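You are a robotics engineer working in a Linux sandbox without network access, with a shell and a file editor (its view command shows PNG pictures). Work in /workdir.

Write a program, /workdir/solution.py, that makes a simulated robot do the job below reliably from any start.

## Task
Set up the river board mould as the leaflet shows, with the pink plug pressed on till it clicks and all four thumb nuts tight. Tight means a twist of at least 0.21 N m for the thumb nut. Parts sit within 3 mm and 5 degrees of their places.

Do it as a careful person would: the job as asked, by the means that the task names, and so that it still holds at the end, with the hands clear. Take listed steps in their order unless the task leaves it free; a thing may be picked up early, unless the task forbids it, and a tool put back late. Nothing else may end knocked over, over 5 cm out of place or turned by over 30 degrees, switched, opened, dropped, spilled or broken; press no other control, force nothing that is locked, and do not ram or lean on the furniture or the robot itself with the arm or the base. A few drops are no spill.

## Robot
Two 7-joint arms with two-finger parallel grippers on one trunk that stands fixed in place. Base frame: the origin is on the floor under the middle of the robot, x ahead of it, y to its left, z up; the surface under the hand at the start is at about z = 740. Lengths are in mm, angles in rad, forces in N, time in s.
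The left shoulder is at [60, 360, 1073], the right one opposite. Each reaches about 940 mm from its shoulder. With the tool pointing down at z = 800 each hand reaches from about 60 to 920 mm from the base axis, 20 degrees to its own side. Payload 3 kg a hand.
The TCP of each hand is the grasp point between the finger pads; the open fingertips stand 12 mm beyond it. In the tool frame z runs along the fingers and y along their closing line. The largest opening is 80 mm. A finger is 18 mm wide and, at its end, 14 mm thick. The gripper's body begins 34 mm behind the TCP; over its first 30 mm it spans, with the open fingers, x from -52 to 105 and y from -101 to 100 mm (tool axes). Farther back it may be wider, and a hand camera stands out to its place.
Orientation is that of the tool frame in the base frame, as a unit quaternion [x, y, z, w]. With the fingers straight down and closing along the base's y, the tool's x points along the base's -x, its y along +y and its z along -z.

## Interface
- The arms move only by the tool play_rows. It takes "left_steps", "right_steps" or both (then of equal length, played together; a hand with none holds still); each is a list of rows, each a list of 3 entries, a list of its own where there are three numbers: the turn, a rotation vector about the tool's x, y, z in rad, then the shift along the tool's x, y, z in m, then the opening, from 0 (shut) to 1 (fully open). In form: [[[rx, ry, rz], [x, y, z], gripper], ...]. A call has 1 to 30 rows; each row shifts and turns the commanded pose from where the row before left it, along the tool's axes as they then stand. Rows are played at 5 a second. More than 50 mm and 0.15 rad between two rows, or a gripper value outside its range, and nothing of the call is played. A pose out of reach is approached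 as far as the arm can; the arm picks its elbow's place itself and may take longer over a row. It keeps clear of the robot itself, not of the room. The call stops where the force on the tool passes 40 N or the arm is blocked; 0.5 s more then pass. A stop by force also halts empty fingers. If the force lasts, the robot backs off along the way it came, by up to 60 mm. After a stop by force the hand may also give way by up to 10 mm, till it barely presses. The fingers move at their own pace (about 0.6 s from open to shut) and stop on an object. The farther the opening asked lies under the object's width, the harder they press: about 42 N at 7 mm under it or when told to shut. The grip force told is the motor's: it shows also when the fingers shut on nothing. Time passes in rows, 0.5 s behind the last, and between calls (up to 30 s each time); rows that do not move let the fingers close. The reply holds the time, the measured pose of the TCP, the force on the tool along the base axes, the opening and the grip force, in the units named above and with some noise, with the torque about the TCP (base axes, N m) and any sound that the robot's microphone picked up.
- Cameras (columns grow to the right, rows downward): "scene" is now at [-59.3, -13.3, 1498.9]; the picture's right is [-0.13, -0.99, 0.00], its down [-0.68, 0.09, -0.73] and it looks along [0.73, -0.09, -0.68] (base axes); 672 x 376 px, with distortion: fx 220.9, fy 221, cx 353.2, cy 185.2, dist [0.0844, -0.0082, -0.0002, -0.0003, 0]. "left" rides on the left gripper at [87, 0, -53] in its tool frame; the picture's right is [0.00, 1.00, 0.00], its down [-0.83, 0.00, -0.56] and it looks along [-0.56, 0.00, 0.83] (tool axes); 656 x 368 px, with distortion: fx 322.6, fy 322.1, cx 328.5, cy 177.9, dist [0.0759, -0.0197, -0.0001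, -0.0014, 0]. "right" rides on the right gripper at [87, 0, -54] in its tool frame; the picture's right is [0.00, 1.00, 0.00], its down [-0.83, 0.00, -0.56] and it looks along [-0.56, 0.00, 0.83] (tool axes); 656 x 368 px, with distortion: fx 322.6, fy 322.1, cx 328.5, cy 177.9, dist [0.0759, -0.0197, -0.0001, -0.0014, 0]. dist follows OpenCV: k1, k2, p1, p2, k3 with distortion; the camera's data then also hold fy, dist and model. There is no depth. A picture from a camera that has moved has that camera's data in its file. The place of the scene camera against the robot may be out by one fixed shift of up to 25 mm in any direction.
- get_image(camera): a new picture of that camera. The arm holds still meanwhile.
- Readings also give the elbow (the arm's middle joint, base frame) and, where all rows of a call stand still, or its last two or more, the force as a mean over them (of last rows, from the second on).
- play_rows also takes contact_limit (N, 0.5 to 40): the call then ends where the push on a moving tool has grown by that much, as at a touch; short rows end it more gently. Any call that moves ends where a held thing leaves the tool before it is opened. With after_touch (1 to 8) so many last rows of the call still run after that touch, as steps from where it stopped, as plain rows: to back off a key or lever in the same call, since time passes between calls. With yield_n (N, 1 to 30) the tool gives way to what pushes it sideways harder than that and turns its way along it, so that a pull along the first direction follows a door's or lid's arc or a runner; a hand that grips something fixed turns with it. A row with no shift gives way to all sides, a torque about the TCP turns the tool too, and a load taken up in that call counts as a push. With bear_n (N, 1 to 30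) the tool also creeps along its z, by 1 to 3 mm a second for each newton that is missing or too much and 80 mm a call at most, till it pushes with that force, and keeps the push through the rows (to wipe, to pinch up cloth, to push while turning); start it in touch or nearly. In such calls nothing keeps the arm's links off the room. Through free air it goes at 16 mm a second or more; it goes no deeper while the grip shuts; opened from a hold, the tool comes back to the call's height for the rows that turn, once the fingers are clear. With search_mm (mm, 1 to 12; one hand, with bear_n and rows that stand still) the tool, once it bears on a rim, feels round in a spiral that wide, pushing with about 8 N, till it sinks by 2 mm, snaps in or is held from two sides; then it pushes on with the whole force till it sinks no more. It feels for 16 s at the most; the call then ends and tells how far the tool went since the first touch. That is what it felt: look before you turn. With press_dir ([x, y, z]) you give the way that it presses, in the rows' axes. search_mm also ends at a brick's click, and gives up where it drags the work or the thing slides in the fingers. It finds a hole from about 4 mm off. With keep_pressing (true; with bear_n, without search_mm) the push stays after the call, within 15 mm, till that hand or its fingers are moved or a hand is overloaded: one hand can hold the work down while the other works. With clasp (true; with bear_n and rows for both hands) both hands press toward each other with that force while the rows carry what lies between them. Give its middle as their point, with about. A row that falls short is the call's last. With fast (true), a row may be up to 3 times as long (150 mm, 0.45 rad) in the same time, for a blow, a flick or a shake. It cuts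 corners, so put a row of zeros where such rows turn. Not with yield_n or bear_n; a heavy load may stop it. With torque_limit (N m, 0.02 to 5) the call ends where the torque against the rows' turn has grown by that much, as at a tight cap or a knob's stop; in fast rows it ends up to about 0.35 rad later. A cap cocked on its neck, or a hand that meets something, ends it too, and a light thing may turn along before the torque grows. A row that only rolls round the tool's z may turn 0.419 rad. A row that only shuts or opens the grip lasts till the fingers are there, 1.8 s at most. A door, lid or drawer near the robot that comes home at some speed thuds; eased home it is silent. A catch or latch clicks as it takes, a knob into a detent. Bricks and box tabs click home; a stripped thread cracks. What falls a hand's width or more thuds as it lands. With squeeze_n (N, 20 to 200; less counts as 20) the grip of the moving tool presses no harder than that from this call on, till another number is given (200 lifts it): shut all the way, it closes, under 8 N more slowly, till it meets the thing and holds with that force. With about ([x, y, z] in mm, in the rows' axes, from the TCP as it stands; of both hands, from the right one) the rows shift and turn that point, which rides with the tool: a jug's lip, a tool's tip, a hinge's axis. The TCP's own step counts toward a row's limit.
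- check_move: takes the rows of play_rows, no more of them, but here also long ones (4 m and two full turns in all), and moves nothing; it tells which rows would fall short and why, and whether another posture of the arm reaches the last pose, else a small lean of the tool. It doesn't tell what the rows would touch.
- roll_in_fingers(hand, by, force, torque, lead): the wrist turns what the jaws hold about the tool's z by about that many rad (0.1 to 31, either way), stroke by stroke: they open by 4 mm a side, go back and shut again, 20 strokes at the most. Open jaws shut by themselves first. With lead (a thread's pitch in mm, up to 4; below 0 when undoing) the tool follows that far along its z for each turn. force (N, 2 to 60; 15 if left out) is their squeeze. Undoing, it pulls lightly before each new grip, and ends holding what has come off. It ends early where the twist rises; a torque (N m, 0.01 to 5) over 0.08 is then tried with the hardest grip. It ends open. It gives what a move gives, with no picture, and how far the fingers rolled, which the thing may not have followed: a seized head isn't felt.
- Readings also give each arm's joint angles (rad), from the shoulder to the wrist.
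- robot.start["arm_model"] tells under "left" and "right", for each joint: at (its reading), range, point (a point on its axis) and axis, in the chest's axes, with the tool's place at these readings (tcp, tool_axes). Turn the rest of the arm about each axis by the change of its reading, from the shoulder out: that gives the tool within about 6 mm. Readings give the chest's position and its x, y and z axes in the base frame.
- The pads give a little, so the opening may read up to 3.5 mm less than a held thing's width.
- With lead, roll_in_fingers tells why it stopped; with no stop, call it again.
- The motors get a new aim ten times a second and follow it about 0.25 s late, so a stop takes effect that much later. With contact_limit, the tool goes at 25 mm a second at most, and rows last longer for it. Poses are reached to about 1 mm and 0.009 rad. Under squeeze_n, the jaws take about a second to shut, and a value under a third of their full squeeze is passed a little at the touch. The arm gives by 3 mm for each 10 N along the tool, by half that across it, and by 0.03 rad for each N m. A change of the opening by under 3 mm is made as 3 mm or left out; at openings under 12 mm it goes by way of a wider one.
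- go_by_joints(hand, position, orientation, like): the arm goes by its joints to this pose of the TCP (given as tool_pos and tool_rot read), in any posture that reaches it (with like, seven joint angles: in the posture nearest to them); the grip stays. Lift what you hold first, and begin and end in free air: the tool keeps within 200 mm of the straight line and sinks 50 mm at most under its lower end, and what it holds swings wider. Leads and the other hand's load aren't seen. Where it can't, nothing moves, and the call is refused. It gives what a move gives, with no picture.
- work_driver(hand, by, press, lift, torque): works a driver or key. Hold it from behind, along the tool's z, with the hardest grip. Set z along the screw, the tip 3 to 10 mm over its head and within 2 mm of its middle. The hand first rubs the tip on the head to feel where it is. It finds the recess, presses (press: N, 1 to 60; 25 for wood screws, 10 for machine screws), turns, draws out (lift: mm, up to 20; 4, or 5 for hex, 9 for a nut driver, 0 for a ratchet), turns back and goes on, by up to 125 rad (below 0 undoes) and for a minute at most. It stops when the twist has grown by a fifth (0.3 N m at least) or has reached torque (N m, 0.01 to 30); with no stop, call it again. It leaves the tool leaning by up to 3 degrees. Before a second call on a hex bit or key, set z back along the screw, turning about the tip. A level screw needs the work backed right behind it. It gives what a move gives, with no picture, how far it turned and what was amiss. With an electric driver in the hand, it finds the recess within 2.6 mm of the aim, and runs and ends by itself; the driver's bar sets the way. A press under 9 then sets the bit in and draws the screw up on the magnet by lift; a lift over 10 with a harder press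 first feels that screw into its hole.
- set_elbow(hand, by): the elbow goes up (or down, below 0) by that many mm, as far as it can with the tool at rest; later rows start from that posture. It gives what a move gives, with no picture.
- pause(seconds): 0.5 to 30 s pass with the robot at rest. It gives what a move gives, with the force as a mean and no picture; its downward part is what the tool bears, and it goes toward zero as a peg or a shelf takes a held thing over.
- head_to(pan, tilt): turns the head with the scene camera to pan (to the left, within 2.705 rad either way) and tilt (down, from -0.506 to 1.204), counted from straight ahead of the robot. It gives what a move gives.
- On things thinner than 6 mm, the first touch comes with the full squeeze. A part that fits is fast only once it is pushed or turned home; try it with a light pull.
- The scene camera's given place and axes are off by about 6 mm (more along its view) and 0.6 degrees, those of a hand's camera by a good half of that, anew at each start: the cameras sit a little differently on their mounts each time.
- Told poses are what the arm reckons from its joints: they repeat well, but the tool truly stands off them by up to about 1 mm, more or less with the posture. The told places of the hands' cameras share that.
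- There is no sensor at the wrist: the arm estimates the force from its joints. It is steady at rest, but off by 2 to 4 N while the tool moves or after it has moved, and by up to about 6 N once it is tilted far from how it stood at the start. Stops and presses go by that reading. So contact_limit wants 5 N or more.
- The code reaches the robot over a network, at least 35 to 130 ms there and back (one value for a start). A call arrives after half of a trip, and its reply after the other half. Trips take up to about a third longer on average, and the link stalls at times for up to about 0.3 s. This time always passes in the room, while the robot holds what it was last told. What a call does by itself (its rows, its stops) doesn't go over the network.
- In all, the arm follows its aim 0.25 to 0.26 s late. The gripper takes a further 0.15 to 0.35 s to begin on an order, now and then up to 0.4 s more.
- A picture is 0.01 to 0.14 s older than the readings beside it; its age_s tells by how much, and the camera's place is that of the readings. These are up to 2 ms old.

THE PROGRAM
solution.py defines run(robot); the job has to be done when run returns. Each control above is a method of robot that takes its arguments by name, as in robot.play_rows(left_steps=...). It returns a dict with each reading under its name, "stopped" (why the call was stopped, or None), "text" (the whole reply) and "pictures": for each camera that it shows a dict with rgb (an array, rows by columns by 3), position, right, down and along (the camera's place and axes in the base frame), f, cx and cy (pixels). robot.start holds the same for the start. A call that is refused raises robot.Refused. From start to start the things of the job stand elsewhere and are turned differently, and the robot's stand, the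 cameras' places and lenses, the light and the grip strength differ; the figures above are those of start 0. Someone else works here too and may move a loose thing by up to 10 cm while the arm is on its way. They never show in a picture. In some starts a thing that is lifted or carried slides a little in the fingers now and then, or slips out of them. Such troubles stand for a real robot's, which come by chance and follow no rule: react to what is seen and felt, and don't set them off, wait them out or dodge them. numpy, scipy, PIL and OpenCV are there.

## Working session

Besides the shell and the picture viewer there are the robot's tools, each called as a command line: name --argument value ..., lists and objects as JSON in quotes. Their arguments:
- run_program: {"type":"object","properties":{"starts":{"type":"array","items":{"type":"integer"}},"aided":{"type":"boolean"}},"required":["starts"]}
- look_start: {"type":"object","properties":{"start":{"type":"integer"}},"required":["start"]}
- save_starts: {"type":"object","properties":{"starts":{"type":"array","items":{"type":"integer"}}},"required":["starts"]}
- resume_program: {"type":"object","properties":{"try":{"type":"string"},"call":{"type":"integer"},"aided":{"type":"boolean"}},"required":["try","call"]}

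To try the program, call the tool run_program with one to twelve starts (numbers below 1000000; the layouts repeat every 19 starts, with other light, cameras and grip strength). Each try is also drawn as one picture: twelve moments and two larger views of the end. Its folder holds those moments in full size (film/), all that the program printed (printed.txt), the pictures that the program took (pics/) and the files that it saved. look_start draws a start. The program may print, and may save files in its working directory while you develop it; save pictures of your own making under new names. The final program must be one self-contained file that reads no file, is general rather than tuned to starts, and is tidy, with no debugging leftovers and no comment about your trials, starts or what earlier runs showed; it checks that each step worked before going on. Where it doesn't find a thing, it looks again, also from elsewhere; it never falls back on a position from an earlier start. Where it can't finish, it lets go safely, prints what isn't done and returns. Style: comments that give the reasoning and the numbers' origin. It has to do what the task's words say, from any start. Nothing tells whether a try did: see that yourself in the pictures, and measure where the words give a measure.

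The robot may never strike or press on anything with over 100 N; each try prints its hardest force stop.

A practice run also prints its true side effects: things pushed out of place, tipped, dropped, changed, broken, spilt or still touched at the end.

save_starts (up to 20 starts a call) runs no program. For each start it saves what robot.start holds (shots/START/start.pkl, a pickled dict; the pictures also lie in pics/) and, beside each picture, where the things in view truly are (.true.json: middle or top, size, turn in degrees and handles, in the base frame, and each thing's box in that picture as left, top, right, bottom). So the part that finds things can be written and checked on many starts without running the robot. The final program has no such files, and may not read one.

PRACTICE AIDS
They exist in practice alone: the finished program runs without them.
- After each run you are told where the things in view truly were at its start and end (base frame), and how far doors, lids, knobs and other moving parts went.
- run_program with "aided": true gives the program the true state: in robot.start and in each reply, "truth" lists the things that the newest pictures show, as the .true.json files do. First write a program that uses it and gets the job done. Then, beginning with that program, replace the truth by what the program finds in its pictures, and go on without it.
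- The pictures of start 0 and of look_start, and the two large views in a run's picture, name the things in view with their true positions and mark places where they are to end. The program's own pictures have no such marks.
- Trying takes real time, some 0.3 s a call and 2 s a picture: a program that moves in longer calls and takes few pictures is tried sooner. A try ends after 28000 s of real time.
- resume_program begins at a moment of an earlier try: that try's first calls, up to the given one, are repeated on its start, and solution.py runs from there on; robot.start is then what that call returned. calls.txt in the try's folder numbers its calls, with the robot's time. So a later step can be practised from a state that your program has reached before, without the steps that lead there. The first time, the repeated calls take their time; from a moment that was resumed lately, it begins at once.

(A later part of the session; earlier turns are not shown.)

```bash
cd /workdir; cat src/00_head.py src/10_geometry.py src/20_parts.py
```

```text
"""Sets up the river board mould as its leaflet shows."""

import itertools

import cv2
import numpy as np
from numpy.linalg import norm
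from scipy.spatial.transform import Rotation

# ---------------------------------------------------------------- geometry
# Poses are 4 x 4 matrices; lengths are in mm and angles in rad.

DEG = np.pi / 180
UP = np.array([0.0, 0.0, 1.0])


def pose(rotation=np.eye(3), position=(0, 0, 0)):
    result = np.eye(4)
    result[:3, :3], result[:3, 3] = rotation, position
    return result


def shift(x, y, z):
    return pose(position=(x, y, z))


def turn(x, y, z):
    """The pose that turns by a rotation vector."""
    return pose(cv2.Rodrigues(np.array([x, y, z], float))[0])


def level(x, y, z, yaw=0.0):
    return shift(x, y, z) @ turn(0, 0, yaw)


def from_twist(twist):
    return shift(*twist[:3]) @ turn(*twist[3:])


def to_twist(frame):
    return np.r_[frame[:3, 3], Rotation.from_matrix(frame[:3, :3]).as_rotvec()]


def inverse(frame):
    return pose(frame[:3, :3].T, -frame[:3, :3].T @ frame[:3, 3])


def carry(frame, points):
    return np.asarray(points) @ frame[:3, :3].T + frame[:3, 3]


def yaw_of(frame):
    return np.arctan2(frame[1, 0] - frame[0, 1], frame[0, 0] + frame[1, 1])


def lean_of(frame):
    return np.arccos(np.clip(frame[2, 2], -1, 1))


def wrap(angle, period=2 * np.pi):
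    return (angle + period / 2) % period - period / 2


def dot(a, b):
    return np.sum(a * b, axis=-1)


def unit(vectors):
    return vectors / np.maximum(norm(vectors, axis=-1, keepdims=True), 1e-9)


def rectangle(x0, x1, y0, y1):
    return np.array([[x0, y0], [x1, y0], [x1, y1], [x0, y1]], float)


def circle(x, y, radius, count):
    angles = np.arange(count) * 2 * np.pi / count
    return np.c_[x + radius * np.cos(angles), y + radius * np.sin(angles)]


def along(a, b, step):
    """Points about a step apart between a and b, none at the corners themselves."""
    count = max(1, round(norm(b - a) / step))
    return a + np.outer((np.arange(count) + 0.5) / count, b - a)


class Shape:
    """A rigid body: the edges that a camera sees of it, and convex solids that fill it."""

    def __init__(self):
        # An edge sample: its place and direction, the normals of its two faces, the ways
        # across these faces, and how far the picture may differ from the model there.
        self.edges = np.zeros((0, 7, 3))
        self.rods = []                      # cylinders, whose outline depends on the view
        self.solids = []                    # (normals, offsets): inside, normals . p < offsets
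        self.corners = np.zeros((0, 3))
        self.skin = np.zeros((0, 3))        # points all over the surface, to test for room

    def add_edge(self, points, direction, normals, ways, slack=0.0):
        rest = np.array([direction, *normals, *ways, [slack, 0, 0]], float)
        rows = [np.vstack([point, rest]) for point in points]
        self.edges = np.concatenate([self.edges, rows])

    def outline(self, polygon, z0, z1, step=3.0, bottom=True):
        """The edges of an upright prism; the polygon runs anticlockwise."""
        ring = np.c_[polygon, np.zeros(len(polygon))]
        sides = np.roll(ring, -1, axis=0) - ring
        outward = unit(np.cross(sides, UP))
        rise, width = UP * (z1 - z0), np.ptp(polygon, axis=0).min()
        for i, (start, side, out) in enumerate(zip(ring, sides, outward)):
            points = along(start, start + side, step)
            self.add_edge(points + UP * z1, unit(side), (UP, out), (-out * width, -rise))
            if bottom:                      # the shadow under a thing blurs its lower edge
                self.add_edge(points + UP * z0, unit(side), (-UP, out), (-out * width, rise), 0.5)
            if np.cross(unit(sides[i - 1]), unit(side))[2] > 0.7:
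                self.add_edge(along(start + UP * z0, start + UP * z1, step), UP,
                              (outward[i - 1], out), (-sides[i - 1], side))
        return self

    def fill(self, polygon, z0, z1):
        """A convex upright prism that hides things and takes up room."""
        ring = np.c_[polygon, np.zeros(len(polygon))]
        following = np.roll(ring, -1, axis=0)
        outward = unit(np.cross(following - ring, UP))
        self.solids.append((np.vstack([outward, UP, -UP]), np.r_[dot(outward, ring), z1, -z0]))
        self.corners = np.vstack([self.corners, ring + UP * z0, ring + UP * z1])
        rim = np.vstack([ring] + [along(a, b, 6) for a, b in zip(ring, following)])
        heights = np.linspace(z0, z1, 2 + int((z1 - z0) / 8))
        self.skin = np.vstack([self.skin] + [rim + UP * z for z in heights])
        return self

    def box(self, length, width, z0, z1, bottom=True):
        polygon = rectangle(-length / 2, length / 2, -width / 2, width / 2)
        return self.outline(polygon, z0, z1, bottom=bottom).fill(polygon, z0, z1)

    def rod(self, x, y, radius, z0, z1, top=True, bottom=True, slack=0.0):
        count, rise = max(12, int(3.5 * radius)), UP * (z1 - z0)
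        for out in np.c_[circle(0, 0, 1, count), np.zeros(count)]:
            point, direction, across = out * radius + [x, y, 0], np.cross(UP, out), -out * radius
            if top:
                self.add_edge([point + UP * z1], direction, (UP, out), (across, -rise), slack)
            if bottom:
                self.add_edge([point + UP * z0], direction, (-UP, out), (across, rise), 0.5)
        self.rods.append((x, y, radius, z0, z1, slack))
        return self.fill(circle(x, y, radius, 12), z0, z1)

    def hole(self, x, y, radius, z, facing=UP):
        for out in np.c_[circle(0, 0, 1, 16), np.zeros(16)]:
            self.add_edge([out * radius + [x, y, z]], np.cross(UP, out),
                          (facing, facing), (out * 2 * radius, -out * 2 * radius))
        return self

    def seen_from(self, eye):
        """The edge samples that face an eye (given in the body's own frame)."""
        sight = unit(eye - self.edges[:, 0])
        facing = dot(self.edges[:, 2:4], sight[:, None])
        samples = [self.edges[facing.max(axis=1) > 0.03]]
        for x, y, radius, z0, z1, slack in self.rods:
            distance = np.hypot(eye[0] - x, eye[1] - y)
            for side in (-1, 1) if distance > 1.5 * radius else ():
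                angle = np.arctan2(eye[1] - y, eye[0] - x) + side * np.arccos(radius / distance)
                out = np.array([np.cos(angle), np.sin(angle), 0])
                foot, toward = out * radius + [x, y, 0], side * np.cross(out, UP)
                rest = [UP, toward, -toward, -2 * radius * out, -2 * radius * out, [slack, 0, 0]]
                samples.append([[point, *rest] for point in
                                along(foot + UP * (z0 + 0.5), foot + UP * (z1 - 0.5), 2.0)])
        return np.concatenate(samples)

    def hides(self, eye, points, margin):
        """Which points lie behind the body, grown by a margin, as seen from the eye."""
        hidden = np.zeros(len(points), bool)
        for normals, offsets in self.solids:
            rate, room = (points - eye) @ normals.T, offsets + margin - normals @ eye
            cut = room / np.where(abs(rate) < 1e-9, 1e-9, rate)
            enter = np.where(rate < -1e-9, cut, 0).max(axis=1)
            leave = np.where(rate > -1e-9, cut, 1).min(axis=1)
            hidden |= enter < np.minimum(leave, 1)
        return hidden

    def distance(self, points):
        """About how far each point is from the body; below 0 inside it."""
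        return np.min([(points @ normals.T - offsets).max(axis=1)
                       for normals, offsets in self.solids], axis=0)
# ---------------------------------------------------------------- the kit
# Sizes were measured in close pictures of the parts. A part's frame lies in the middle of its
# underside, with x along it. The mould's frame lies under the middle of its base, on the mat:
# x runs from the side marked FRONT to the back, y to the left.

PLATE, WALL_TOP, BAR_TOP, STUD_TOP = 19.0, 55.0, 65.0, 81.0     # heights over the mat
STUDS = [(x, y) for y in (55, -55) for x in (-67, 67)]
PIN = (0, -90)
# The slabs' widths, every 6 mm along them.
MAPLE_WIDTHS = [37.9, 37.4, 36.4, 35.2, 33.6, 31.9, 30.4, 29.5, 29.0, 29.4, 30.1, 31.4, 32.8,
                34.0, 35.0, 35.6, 36.0, 36.1, 36.1, 36.4, 37.0, 37.9, 39.0, 40.3, 41.4, 42.2,
                42.4, 41.9, 40.9, 39.4, 37.7, 36.1, 34.7, 33.6, 33.2, 33.0, 33.0]
WALNUT_WIDTHS = [33.2, 32.4, 31.7, 31.4, 31.6, 31.8, 31.9, 31.9, 31.7, 31.3, 30.8, 30.3, 30.3,
                 30.7, 31.7, 33.1, 34.8, 36.7, 38.6, 39.9, 40.7, 40.8, 40.5, 39.9, 39.1, 38.4,
                 38.1, 38.0, 38.2, 38.2, 38.2, 37.9, 37.1, 35.9, 34.2, 32.5, 31.0]


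def base_shape():
    shape = Shape().box(160, 280, 3, PLATE)
    for x, y in STUDS:
        shape.rod(x, y, 3, PLATE, STUD_TOP - 1, top=False, bottom=False)
    return shape.rod(*PIN, 4, PLATE, PLATE + 9, top=False, bottom=False)


def long_wall_shape():
    """Its two grooves face +y."""
    near, far = 109.2, 122.8
    half = [(140, -10), (140, 10), (far, 10), (far, 4), (near, 4), (near, 10)]
    shape = Shape().outline(np.array(half + [(-x, y) for x, y in half[::-1]]), 0, 36)
    for x0, x1, y1 in (-140, 140, 4), (-140, -far, 10), (-near, near, 10), (far, 140, 10):
        shape.fill(rectangle(x0, x1, -10, y1), 0, 36)
    return shape.hole(-55, 0, 3.75, 36).hole(55, 0, 3.75, 36)


def slab_shape(widths, side):
    """Its wavy edge faces +y (side 1) or -y (side -1)."""
    x, half = np.linspace(-108, 108, len(widths)), max(widths) / 2
    wave = np.c_[x, side * (np.array(widths) - half)]
    polygon = np.vstack([[(-108, -side * half), (108, -side * half)], wave[::-1]])
    shape = Shape().outline(polygon[::side], 0, 20)
    for i in range(0, len(x) - 1, 3):
        piece = np.array([(x[i], -side * half), (x[i + 3], -side * half), wave[i + 3], wave[i]])
        shape.fill(piece[::side], 0, 20)
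    return shape


def end_wall_shape():
    """Its corners are rounded, which makes it look 0.35 mm smaller all round."""
    return Shape().outline(rectangle(-61.7, 61.7, -5.65, 5.65), 0.3, 35.8).fill(
        rectangle(-62, 62, -6, 6), 0, 36)


def press_block_shape():
    """A bridge on two feet."""
    shape = Shape().outline(rectangle(-53, 53, -12, 12), 0, 16, bottom=False)
    for x0, x1, z0 in (-53, 53, 6), (-53, -29, 0), (29, 53, 0):
        shape.fill(rectangle(x0, x1, -12, 12), z0, 16)
    return shape


def nut_shape():
    """A knurled wheel on a narrow boss."""
    shape = Shape().rod(0, 0, 13.7, 5, 16, slack=0.25).hole(0, 0, 3.1, 16)
    return shape.fill(circle(0, 0, 7, 12), 0, 5)


def finger_shape(gap, blur=0.0):
    """Both fingers in the tool frame: the tips, and the shanks that spread behind them."""
    shape = Shape()
    for side in (-1, 1):
        for half, inner, outer, z0, z1 in ((9, 0, 14, -7, 12), (10, 5, 19, -15, -7),
                                           (11, 8, 26, -34, -15)):
            ys = sorted([side * (gap / 2 + inner - blur), side * (gap / 2 + outer + blur)])
            shape.fill(rectangle(-half - blur, half + blur, *ys), z0, z1 + blur)
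    return shape


class Kind:
    def __init__(self, name, shape, period):
        self.name, self.shape = name, shape
        self.period = period                # the turn after which it looks the same; 0: any
        self.size = np.ptp(shape.corners, axis=0)


class Thing:
    def __init__(self, kind, frame):
        self.kind, self.shape, self.pose = kind, kind.shape, frame


BASE = Kind("mould base", base_shape(), 2 * np.pi)
PLUG = Kind("plug", Shape().rod(0, 0, 9, 0, 40, slack=0.2), 0)
WALNUT = Kind("walnut slab", slab_shape(WALNUT_WIDTHS, 1), 2 * np.pi)
MAPLE = Kind("maple slab", slab_shape(MAPLE_WIDTHS, -1), 2 * np.pi)
LONG_WALL = Kind("long wall", long_wall_shape(), 2 * np.pi)
END_WALL = Kind("end wall", end_wall_shape(), np.pi)
BLOCK = Kind("press block", press_block_shape(), np.pi)
BAR = Kind("clamp bar", Shape().box(164, 24, 0, 10).hole(-67, 0, 4, 10).hole(67, 0, 4, 10), np.pi)
WASHER = Kind("washer", Shape().rod(0, 0, 9, 0, 3).hole(0, 0, 3.3, 3), 0)
NUT = Kind("thumb nut", nut_shape(), 0)
```

```bash
cd /workdir; cat src/30_vision.py src/40_arm.py
```

```text
# ---------------------------------------------------------------- seeing
# Things are measured by fitting their models to the edges in the hand cameras' pictures.

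class View:
    """A hand camera's picture with the tool pose at which it was taken."""

    def __init__(self, arm, picture):
        self.arm, self.tool, self.fingers = arm, arm.tool, finger_shape(arm.gap, blur=1.0)
        self.focal = np.array([picture["f"], picture["fy"]])
        self.centre = np.array([picture["cx"], picture["cy"]])
        self.lens = picture["dist"]
        self.image = cv2.GaussianBlur(picture["rgb"].astype(np.float32), (0, 0), 0.7)
        self.size = np.array(self.image.shape[1::-1])
        self.nudge = np.eye(4)              # this posture's own error, where it is known

    @property
    def camera(self):
        return self.tool @ self.nudge @ self.arm.mount

    def project(self, points):
        """Pixels of points in the base frame; far off the picture for those it cannot show."""
        local = carry(inverse(self.camera), points)
        depth = np.maximum(local[..., 2], 1.0)
        x, y = np.clip(local[..., 0] / depth, -1.5, 1.5), np.clip(local[..., 1] / depth, -1.5, 1.5)
        k1, k2, p1, p2, k3 = self.lens
        r2 = x * x + y * y
        gain = 1 + r2 * (k1 + r2 * (k2 + r2 * k3))
        bent = np.stack([x * gain + 2 * p1 * x * y + p2 * (r2 + 2 * x * x),
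                         y * gain + 2 * p2 * x * y + p1 * (r2 + 2 * y * y)], axis=-1)
        return bent * self.focal + self.centre

    def contains(self, pixels, border=5):
        return np.all((pixels > border) & (pixels < self.size - border), axis=-1)

    def sample(self, pixels, image=None):
        pixels = pixels.astype(np.float32)
        return cv2.remap(self.image if image is None else image, pixels[..., 0], pixels[..., 1],
                         cv2.INTER_LINEAR, borderMode=cv2.BORDER_REPLICATE)

    def shows(self, points, thing, others):
        """Which points on a thing are not hidden by itself, the fingers or other things."""
        eye = self.camera[:3, 3]
        into = inverse(thing.pose)
        shown = ~thing.shape.hides(carry(into, eye), carry(into, points), -0.4)
        # An edge close beside another thing's outline is as good as hidden, but one that only
        # touches that thing is not: so the others are grown and the points drawn toward the eye.
        drawn = points + 3 * unit(eye - points)
        for shape, frame in [(self.fingers, self.tool)] + [
                (other.shape, other.pose) for other in others if other is not thing]:
            into = inverse(frame)
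            shown &= ~shape.hides(carry(into, eye), carry(into, drawn), 0.6)
        return shown


class Profiles:
    """The picture's edge strength across each visible edge sample of a thing."""

    STEP = 0.5                              # px between the values of a profile
    FAINT = 7.0                             # grey levels a px; the grain stays under that

    def __init__(self, view, thing, others, reach):
        eye = view.camera[:3, 3]
        edges = thing.shape.seen_from(carry(inverse(thing.pose), eye))
        edges = edges[view.contains(view.project(carry(thing.pose, edges[:, 0])))]
        points, vectors = carry(thing.pose, edges[:, 0]), edges[:, 1:6] @ thing.pose[:3, :3].T
        pixels = view.project(points)
        tangent = unit(view.project(points + 0.1 * vectors[:, 0]) - pixels)
        normal = tangent[:, ::-1] * [1, -1]
        keep = view.shows(points, thing, others)
        for face in (1, 2):                 # the two edges of a face seen edge on run together
            width = abs(dot(view.project(points + vectors[:, face + 2]) - pixels, normal))
            keep &= (width > 3) | (width < 0.7) | (dot(vectors[:, face], eye - points) < 0)
        edges, points, pixels, tangent, normal = (
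            values[keep] for values in (edges, points, pixels, tangent, normal))
        self.count, self.points, self.local = len(points), points, edges[:, 0]
        # px across the edge for a mm of shift along each base axis, and for a twist of the thing
        self.rate = np.stack([dot(view.project(points + 0.05 * axis) - pixels, normal) / 0.05
                              for axis in np.eye(3)], axis=-1)
        self.jacobian = self.twist_rate(thing.pose)
        self.slack = edges[:, 6, 0] * norm(self.rate, axis=1)
        half = int(reach / self.STEP) + 2
        self.offsets = np.arange(-half, half + 1) * self.STEP
        self.strength = np.zeros((self.count, len(self.offsets)), np.float32)
        if self.count:
            line = pixels[:, None] + normal[:, None] * self.offsets[:, None]
            colours = sum(view.sample(line + k * tangent[:, None]) for k in (-1, 0, 1)) / 3
            self.strength[:, 1:-1] = norm(colours[:, 2:] - colours[:, :-2], axis=2)

    def twist_rate(self, frame):
        """px across each edge for a twist of the thing in the axes of a frame."""
        rate = self.rate @ frame[:3, :3]
        return np.c_[rate, np.cross(carry(inverse(frame), self.points), rate)]

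    def peaks(self):
        """From 0 to 1 at each peak of the strength: a strong edge counts little more than a fair one."""
        strength = self.strength
        top = (strength >= np.roll(strength, 1, 1)) & (strength >= np.roll(strength, -1, 1))
        return top * strength ** 2 / (strength ** 2 + (1.5 * self.FAINT) ** 2)

    def nearest(self, width):
        """The offset in px of the best edge near each sample, and its weight in a fit."""
        merit = self.peaks() * np.sqrt(self.strength) * np.exp(-0.5 * (self.offsets / width) ** 2)
        rows, best = np.arange(self.count), merit[:, 2:-2].argmax(axis=1) + 2
        before, peak, after = (self.strength[rows, best + k] for k in (-1, 0, 1))
        bend = np.minimum(before - 2 * peak + after, -1e-3)
        offset = self.offsets[best] + self.STEP * np.clip(0.5 * (before - after) / bend, -1, 1)
        variance = 0.3 ** 2 + self.slack ** 2 + (0.6 * self.FAINT / (peak + 0.1)) ** 2
        weight = (merit[rows, best] > 0) / variance / (1 + (offset / width) ** 2 / variance) ** 2
        self.found = (peak > 0.7 * self.FAINT) & (abs(offset) < 1.2 + self.slack)
        return offset, weight / 4           # neighbouring samples share their errors


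def best_twist(profiles, spread):
    """The twist, within the spread, that lays the most edge samples on edges."""
    jacobian = np.vstack([p.jacobian for p in profiles]) * spread / Profiles.STEP
    peaks = np.vstack([p.peaks() for p in profiles]).astype(np.float32)
    rows, middle = np.arange(len(peaks)), peaks.shape[1] // 2
    # Samples of a kind that is rare (the ends of a long part) count for more than the many others.
    share = dot(jacobian @ np.linalg.inv(jacobian.T @ jacobian + np.eye(6)), jacobian)
    weight = np.sqrt(share) / np.sqrt(share).sum()

    def scores(trials, blur):
        kernel = np.exp(-0.5 * (np.arange(-12, 13) * Profiles.STEP / blur) ** 2)
        spreaded = np.max([np.roll(peaks, k - 12, 1) * v for k, v in enumerate(kernel)], axis=0)
        columns = np.clip(np.rint(trials @ jacobian.T).astype(int) + middle, 0, 2 * middle)
        return spreaded[rows, columns] @ weight - 0.004 * dot(trials, trials)

    random = np.random.default_rng(0)
    trials = np.vstack([np.zeros(6), random.normal(size=(2500, 6)) * 1.2])
    for blur, keep in ((2.0, 60), (1.4, 30), (1.0, 15), (0.8, 1)):
        best = trials[np.argsort(-scores(trials, blur))[:keep]]
        scatter = np.linalg.inv(jacobian.T @ jacobian / len(rows) / (3 * blur) ** 2 + 3 * np.eye(6))
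        trials = np.vstack([best, best[random.integers(keep, size=1200)]
                            + random.multivariate_normal(np.zeros(6), scatter, 1200)])
    return best[0] * spread


class Fit:
    """A thing's pose from its edges in some views, starting from a guess.

    The spread says how far off the guess may be: shifts and turns along the axes of the frame
    (the thing's own, if none is given). The support is the share of the model's edges that the
    pictures then show, and the doubt is how far off the fit may still be along these axes.
    """

    def __init__(self, thing, views, others, spread, frame=None):
        spread = np.asarray(spread, float)
        frame = thing.pose if frame is None else frame
        others = [other for other in others if other is not thing]
        trial, held = Thing(thing.kind, thing.pose), inverse(frame) @ thing.pose
        twist, self.support, self.count, self.doubt = np.zeros(6), 0.0, 0, spread

        def measure(reach):
            trial.pose = frame @ from_twist(twist) @ held
            profiles = [p for p in (Profiles(view, trial, others, reach) for view in views)
                        if p.count]
            for p in profiles:
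                p.jacobian = p.twist_rate(frame @ from_twist(twist))
            return profiles

        profiles = measure(1)
        if profiles:
            wander = max(norm(p.jacobian * spread, axis=1).max() for p in profiles)
            twist = best_twist(measure(min(3 * wander + 6, 60)), spread)
        for width in (2.0, 1.5, 1.2, 1.0):
            profiles = measure(3)
            if not profiles:
                break
            offset, weight = np.hstack([p.nearest(width) for p in profiles])
            jacobian = np.vstack([p.jacobian for p in profiles])
            covariance = np.linalg.inv(jacobian.T * weight @ jacobian + np.diag(spread ** -2))
            twist = twist + covariance @ (jacobian.T @ (weight * offset) - twist / spread ** 2)
            found = np.hstack([p.found for p in profiles])
            sharp = np.hstack([1 / (1 + 2 * p.slack) for p in profiles])
            self.support, self.count = found @ sharp / sharp.sum(), len(found)
            self.doubt = np.sqrt(np.diag(covariance))
        self.twist, self.pose = twist, frame @ from_twist(twist) @ held


def calibrate(views, things, widths):
    """Finds how the cameras sit on the hands, together with the poses of things that lie flat.

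    From differently turned views the things agree only if the mounts are right. Each view may be
    off by the arm's own error in that posture; the things share one error in height.
    """
    arms = list(dict.fromkeys(view.arm for view in views))
    blocks = arms + views + things + ["height"]
    spread = np.array([[4, 4, 4, DEG, DEG, DEG]] * len(arms)
                      + [[0.4, 0.4, 0.4, 0.08 * DEG, 0.08 * DEG, 0.08 * DEG]] * len(views)
                      + [[10, 10, 0.1, 1e-4, 1e-4, 5 * DEG]] * len(things)
                      + [[1e-3, 1e-3, 10, 1e-5, 1e-5, 1e-5]])
    state = np.zeros((len(blocks), 6))
    state[:len(arms + views)] = ([to_twist(inverse(MOUNT) @ arm.mount) for arm in arms]
                                 + [to_twist(view.nudge) for view in views])
    first = [thing.pose for thing in things]
    for width in widths:
        matrix, vector = np.diag(spread.ravel() ** -2), -(state / spread ** 2).ravel()
        for view, thing in itertools.product(views, things):
            guess = thing.pose
            if width > 3:                   # far off as yet: let this view find the thing by itself
                thing.pose = Fit(thing, [view], things, [5, 5, 4, 1e-3, 1e-3, DEG]).pose
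            p = Profiles(view, thing, things, 3)
            if p.count:
                offset, weight = p.nearest(min(width, 2))
                offset += dot(p.rate, p.points - carry(guess, p.local))
                jacobian = np.c_[-p.twist_rate(view.camera), -p.twist_rate(view.tool),
                                 p.jacobian, p.twist_rate(np.eye(4))]
                index = np.hstack([6 * blocks.index(block) + np.arange(6)
                                   for block in (view.arm, view, thing, "height")])
                matrix[np.ix_(index, index)] += jacobian.T * weight @ jacobian
                vector[index] += jacobian.T @ (weight * offset)
            thing.pose = guess
        state += np.linalg.solve(matrix, vector).reshape(-1, 6)
        for arm in arms:
            arm.mount = MOUNT @ from_twist(state[blocks.index(arm)])
        for view in views:
            view.nudge = from_twist(state[blocks.index(view)])
        for thing, frame in zip(things, first):
            thing.pose = shift(0, 0, state[-1, 2]) @ frame @ from_twist(state[blocks.index(thing)])
# ---------------------------------------------------------------- the arms

DOWN = pose(np.diag([-1.0, 1.0, -1.0]))     # fingers down, closing along y
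FULL_OPENING = 80.0
ROW_MM, ROW_RAD = 40.0, 0.13                # under the 50 mm and 0.15 rad that a row may have
SETTLE_ROWS = 4                             # the arm comes to rest about 1 s after its aim
STRETCH = 709.0                             # shoulder to wrist; the arm gives up at 715
# The hand camera as the robot's description gives it: right, down, along and place.
MOUNT = pose(Rotation.from_matrix([[0, -0.827, -0.562], [1, 0, 0], [0, -0.562, 0.827]])
             .as_matrix(), (86.6, 0, -53.3))


class Trouble(Exception):
    """A step that could not be done."""


def upright(position, yaw, tilt=0.0):
    """A tool pose; a tilt above 0 lifts the camera and makes it look more steeply down."""
    return level(*position, yaw) @ turn(0, tilt, 0) @ DOWN


class Arm:
    def __init__(self, robot, name):
        self.robot, self.name = robot, name
        self.side = 1 if name == "left" else -1
        model, chest = robot.start["arm_model"][name], robot.start["chest position"]
        self.shoulder = np.add(chest, model["point"][1])
        wrist = np.array(model["tool_axes"]) @ np.subtract(model["point"][5], model["tcp"])
        self.wrist_out, self.wrist_back = norm(wrist[:2]), -wrist[2]
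        # The last joint reads 0 with the camera toward the shoulder; the arms are mirrored.
        self.roll_range = sorted(self.side * np.array(model["range"][6]))
        self.mount = MOUNT
        self.read(robot.start)
        self.aim = self.tool                # rows count from the commanded pose, so track it
        self.opening = min(self.gap, FULL_OPENING)
        self.home = upright(self.shoulder + [380, 90 * self.side, -40], 0)

    def read(self, reply):
        rotation = Rotation.from_quat(reply[self.name + "_tool_rot"]).as_matrix()
        self.tool = pose(rotation, reply[self.name + "_tool_pos"])
        self.gap = reply[self.name + "_finger_gap"]
        self.force = np.array(reply[self.name + "_force"])
        self.reply = reply
        return reply

    # -- reach

    def posture(self, tool):
        """How far the wrist is from the shoulder, and the last joint's angle, at a tool pose."""
        x, y, z = carry(inverse(tool), self.shoulder) + [0, 0, self.wrist_back]
        middle = np.mean(self.roll_range)
        return np.hypot(np.hypot(x, y) - self.wrist_out, z), middle + wrap(np.arctan2(y, x) - middle)

    def strain(self, tool):
        """0 for an easy pose, rising to 1 at the limits of reach; above 1 is out of reach."""
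        stretch, roll = self.posture(tool)
        spare = min(roll - self.roll_range[0], self.roll_range[1] - roll)
        return max(0.0, 1 + (stretch - STRETCH) / 25, 1 + (5 * DEG - spare) / (15 * DEG))

    def heading(self, tool):
        """The tool's yaw, unwound the way that the last joint has to go, and its tilt."""
        toward = tool[:2, 3] - self.shoulder[:2]
        natural = np.arctan2(toward[1], toward[0]) + self.posture(tool)[1]
        yaw = natural + wrap(yaw_of(tool @ DOWN) - natural)
        return np.r_[yaw, to_twist(turn(0, 0, -yaw) @ tool @ DOWN)[3:5]]

    def line(self, start, goal, step=ROW_MM):
        """Poses from start to goal, one for each row. A thing that is held level stays level."""
        a, b = (np.r_[frame[:3, 3], self.heading(frame)] for frame in (start, goal))
        count = int(np.ceil(max(norm((b - a)[:3]) / step, norm((b - a)[3:]) / ROW_RAD, 1e-6)))
        return [level(*p[:4]) @ turn(p[4], p[5], 0) @ DOWN
                for p in np.linspace(a, b, count + 1)[1:]]

    # -- moves

    def play(self, poses, **options):
        """Plays one row for each pose and tells why they were stopped, if they were."""
        for first in range(0, len(poses), 30):
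            rows = []
            for frame in poses[first:first + 30]:
                twist = to_twist(inverse(self.aim) @ frame)
                rows.append([twist[3:].tolist(), (twist[:3] / 1000).tolist(),
                             float(self.opening / FULL_OPENING)])
                self.aim = frame
            reply = self.read(self.robot.play_rows(**{self.name + "_steps": rows}, **options))
            if reply["stopped"]:
                self.aim = self.tool
                return reply["stopped"]
        return None

    def glide(self, *goals, step=ROW_MM, settle=SETTLE_ROWS, **options):
        """Goes through the goals in straight lines and comes to rest at the last."""
        poses = [self.aim]
        for goal in goals:
            poses += self.line(poses[-1], goal, step)
        return self.play(poses[1:] + poses[-1:] * settle, **options)

    def move(self, *goals, step=ROW_MM):
        """A move through free air, checked against the pose that the arm then tells."""
        stopped = self.glide(*goals, step=step)
        for _ in range(3):
            miss = to_twist(inverse(goals[-1]) @ self.tool)
            if stopped or (norm(miss[:3]) < 1.0 and norm(miss[3:]) < 0.6 * DEG):
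                break
            self.rest()
            self.aim = self.tool
            stopped = self.glide(goals[-1], step=step)
        if stopped or norm(self.tool[:3, 3] - goals[-1][:3, 3]) > 3:
            raise Trouble(f"the {self.name} hand did not get where it should: {stopped}")

    def rest(self, seconds=0.5):
        self.read(self.robot.pause(seconds=seconds))

    def grip(self, opening, **options):
        self.opening = float(np.clip(opening, 0, FULL_OPENING))
        return self.play([self.aim] * 5, **options)

    def viewpoint(self, point, distance, yaw, tilt):
        """The tool pose whose camera looks at a point from a distance."""
        tool = upright((0, 0, 0), yaw, tilt)
        return shift(*(point - carry(tool @ self.mount, [0, 0, distance]))) @ tool
```

```bash
cd /workdir; cat dev/off.py dev/t1.py dev/e5.py dev/mont.py
```

```text
# offline harness
import glob,json,pickle,time,sys
from PIL import Image
for f in sorted(glob.glob('/workdir/src/*.py')): exec(compile(open(f).read(),f,'exec'))
np.set_printoptions(precision=2,suppress=True,linewidth=200)
KIT=[(BASE,0,0,0,0),(PLUG,130,-70,0,0),(MAPLE,20,-249.3,0,0),(WALNUT,20,248.7,0,0)]
for s in(-1,1):
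    KIT+=[(LONG_WALL,45,186*s,0,np.pi*(s>0)),(END_WALL,115,315*s,0,0),(BLOCK,-35,315*s,0,0),(BAR,90,370*s,8,0),(WASHER,55,428*s,8,0),(WASHER,120,428*s,8,0),(NUT,-38,372*s,0,0),(NUT,-15,431*s,0,0)]
def mkarms(s):
    class R: start=pickle.load(open(f'/workdir/shots/{s%19}/start.pkl','rb'))
    return {h:Arm(R,h) for h in('left','right')}
def truebase(s):
    t=[t for t in json.load(open(f'/workdir/shots/{s%19}/pics/000_scene.true.json'))['things']+json.load(open(f'/workdir/shots/{s%19}/pics/000_right.true.json'))['things'] if t['name']=='mould base'][0]
    return level(*t['centre'][:2],752,(t['yaw']+90)*DEG)
def loadrun(d,s):
    arms=mkarms(s); views=[]
    for f in sorted(glob.glob(d+'/pics/*.json')):
        h=f[:-5].split('_')[-1]
        if h=='scene' or '/000_' in f: continue
        p=json.load(open(f)); p['rgb']=np.array(Image.open(f[:-4]+'png').convert('RGB'))
        a=arms[h]; a.tool=pose(Rotation.from_matrix(np.array([p['right'],p['down'],p['along']]).T).as_matrix(),p['position'])@inverse(MOUNT)
        views.append(View(a,p))
    return arms,views
def draw(v,things,sc=1.5,only=None):
    im=cv2.resize(np.clip(v.image,0,255).astype(np.uint8),None,fx=sc,fy=sc,interpolation=cv2.INTER_CUBIC)
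    for t in (only or things):
        p=Profiles(v,t,things,3)
        if not p.count: continue
        p.nearest(1)
        for q,f in zip((v.project(p.points)+.5)*sc-.5,p.found): cv2.circle(im,tuple(np.rint(q*8).astype(int)),6,(0,255,0) if f else (255,0,0),-1,cv2.LINE_AA,3)
    return im
def save(ims,cols,name='/workdir/dev/v.png'):
    h=max(i.shape[0] for i in ims);w=max(i.shape[1] for i in ims)
    W=np.zeros((h*((len(ims)+cols-1)//cols),w*cols,3),np.uint8)
    for k,i in enumerate(ims): W[k//cols*h:k//cols*h+i.shape[0],k%cols*w:k%cols*w+i.shape[1]]=i
    Image.fromarray(W).save(name)
D6=lambda T:to_twist(T)/[1,1,1,DEG,DEG,DEG]
exec(open('/workdir/dev/off.py').read())
stats={}
for s in (1,2,3,4,6,8,12,15):
    arms,views=loadrun(f'/workdir/runs/007_start{s}',s); t0=time.time()
    B=truebase(s); base=Thing(BASE,B)
    calibrate(views,[base],(5,4,2,1.5)); m1=[D6(inverse(MOUNT)@a.mount) for a in arms.values()]; t1=time.time()
    things=[base]+[Thing(k[0],base.pose@level(*k[1:])) for k in KIT[1:]]
    calibrate(views,things,(2,2,1.5,1.2,1))
    print(s,D6(inverse(B)@base.pose),round(t1-t0,1),round(time.time()-t1,1))
    for a,m in zip(arms.values(),m1): print('  ',m,D6(inverse(MOUNT)@a.mount))
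    for v in views:
        def col(P,t):
            P=carry(t.pose,P); q=v.project(P); k=v.contains(q)&v.shows(P,t,things)
            return np.median(v.sample(q[k][None])[0],0) if k.sum()>3 else None
        white=col(np.array([[x,y,19] for x in range(-50,51,20) for y in range(-130,131,20)],float),base)
        mat=col(np.array([[x,y,0] for x in range(-80,171,10) for y in(-440,-400,-340,-290,-212,-160,160,212,290,340,400,440)],float),base)
        stats.setdefault('white',[]).append((s,v.arm.name,white,mat))
        for t in things[1:]:
            L,W,H=t.kind.size
            P=np.array([[x,y,H] for x in np.linspace(-L*.35,L*.35,9) for y in(-W*.15,W*.15)]) if t.kind.period else np.c_[circle(0,0,L*.33,10),np.full(10,H)]
            stats.setdefault(t.kind.name,[]).append((s,v.arm.name,col(P,t),mat))
    if s==4: save([draw(v,things,1.4) for v in [views[i] for i in(0,1,3,6)]],2)
    pickle.dump(([a.mount for a in arms.values()],[v.nudge for v in views],[t.pose for t in things]),open(f'cal{s}.pkl','wb'))
pickle.dump(stats,open('stats.pkl','wb'))
lc=lambda c:np.array([np.log((c[0]+5)/(c[1]+5)),np.log((c[2]+5)/(c[1]+5)),np.log(c.mean()+5)])
print('mat',np.percentile([lc(m) for _,_,c,m in stats['white']],[2,50,98],axis=0).T.ravel())
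for k,L in stats.items():
    A=np.array([lc(c)-lc(m) for _,_,c,m in L if c is not None and m is not None]); print(k.ljust(12),*np.percentile(A,[2,50,98],axis=0).T)

import pickle
def run(robot):
    t=[t for t in robot.start['truth'] if t['name']=='mould base'][0]
    B=level(*t['centre'][:2],752,(t['yaw']+90)*DEG)
    arms={h:Arm(robot,h) for h in('left','right')}
    print(arms['left'].wrist_out,arms['left'].wrist_back,arms['left'].shoulder,arms['left'].roll_range)
    arms['left'].move(arms['left'].home)
    out=[]
    for h,L in(('right',[(0,0,400,0,10),(45,-300,300,0,10),(45,-330,300,90,10),(30,-170,300,170,10),(30,-40,260,90,10),(0,0,260,-70,10)]),
               ('left',[(45,280,300,0,10),(45,330,300,-90,10),(30,170,300,-170,15),(0,20,280,-110,10),(0,50,280,0,0)])):
        a=arms[h]
        for x,y,d,yaw,tilt in L:
            T=a.viewpoint(carry(B,[x,y,20]),d,yaw*DEG+yaw_of(B),tilt*DEG)
            a.move(T)
            print(h,np.round(T[:3,3]),np.round(a.posture(T),2),round(a.strain(T),2),a.reply[h+'_joint angles'][6],np.round(to_twist(inverse(T)@a.tool)/[1,1,1,DEG,DEG,DEG],2),a.reply['t'])
            r=robot.get_image(camera=h)
            out.append((h,r['pictures'][h],a.tool,a.gap))
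        a.move(a.home)
    pickle.dump(out,open('survey.pkl','wb'))
import sys,pickle,numpy as np,cv2
from PIL import Image
def load(f):
    if f.endswith('.pkl'): return pickle.load(open(f,'rb'))['rgb']
    return np.array(Image.open(f).convert('RGB'))
out,cols,sc,rot=sys.argv[1],int(sys.argv[2]),float(sys.argv[3]),int(sys.argv[4])
ims=[load(f) for f in sys.argv[5:]]
ims=[cv2.resize(i[::-1,::-1] if rot else i,None,fx=sc,fy=sc,interpolation=cv2.INTER_CUBIC if sc>=1 else cv2.INTER_AREA) for i in ims]
h=max(i.shape[0] for i in ims);w=max(i.shape[1] for i in ims)
W=np.zeros((h*((len(ims)+cols-1)//cols),w*cols,3),np.uint8)
for k,i in enumerate(ims):
    i=np.ascontiguousarray(i)
    if len(ims)>1: cv2.putText(i,sys.argv[5+k].split('/')[-1][:-4],(3,13),0,.45,(255,255,0),1)
    W[k//cols*h:k//cols*h+i.shape[0],k%cols*w:k%cols*w+i.shape[1]]=i
Image.fromarray(W).save(out)
```

```bash
cd /workdir; ls runs; ls runs/007_start4 runs/007_start4/pics runs/004_start0; python3 dev/mont.py dev/v.png 2 1.3 0 runs/007_start4/pics/000_scene.png $(ls runs/007_start4/pics/*.png | grep -v 000_ | head -5)
```

```text
002_start1
003_start0
004_start0
005_start0
006_start0
007_start1
007_start12
007_start15
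007_start2
007_start3
007_start4
007_start6
007_start8
runs/004_start0:
above.pkl
calls.txt
film
film.png
l_a.pkl
l_b.pkl
l_base.pkl
l_c.pkl
l_d.pkl
l_e.pkl
l_side.pkl
l_y90.pkl
pics
printed.txt
r_a.pkl
r_b.pkl
r_base.pkl
r_base2.pkl
r_base3.pkl
r_c.pkl
r_d.pkl
r_e.pkl
r_e2.pkl
r_e3.pkl
r_e4.pkl
r_f.pkl
r_f2.pkl
r_plug.pkl
r_side.pkl
r_y90.pkl
solution.py

runs/007_start4:
calls.txt
film
film.png
pics
printed.txt
solution.py

runs/007_start4/pics:
000_left.json
000_left.png
000_right.json
000_right.png
000_scene.json
000_scene.png
003_right.json
003_right.png
006_right.json
006_right.png
008_right.json
008_right.png
013_right.json
013_right.png
018_right.json
018_right.png
021_right.json
021_right.png
025_left.json
025_left.png
027_left.json
027_left.png
030_left.json
030_left.png
```

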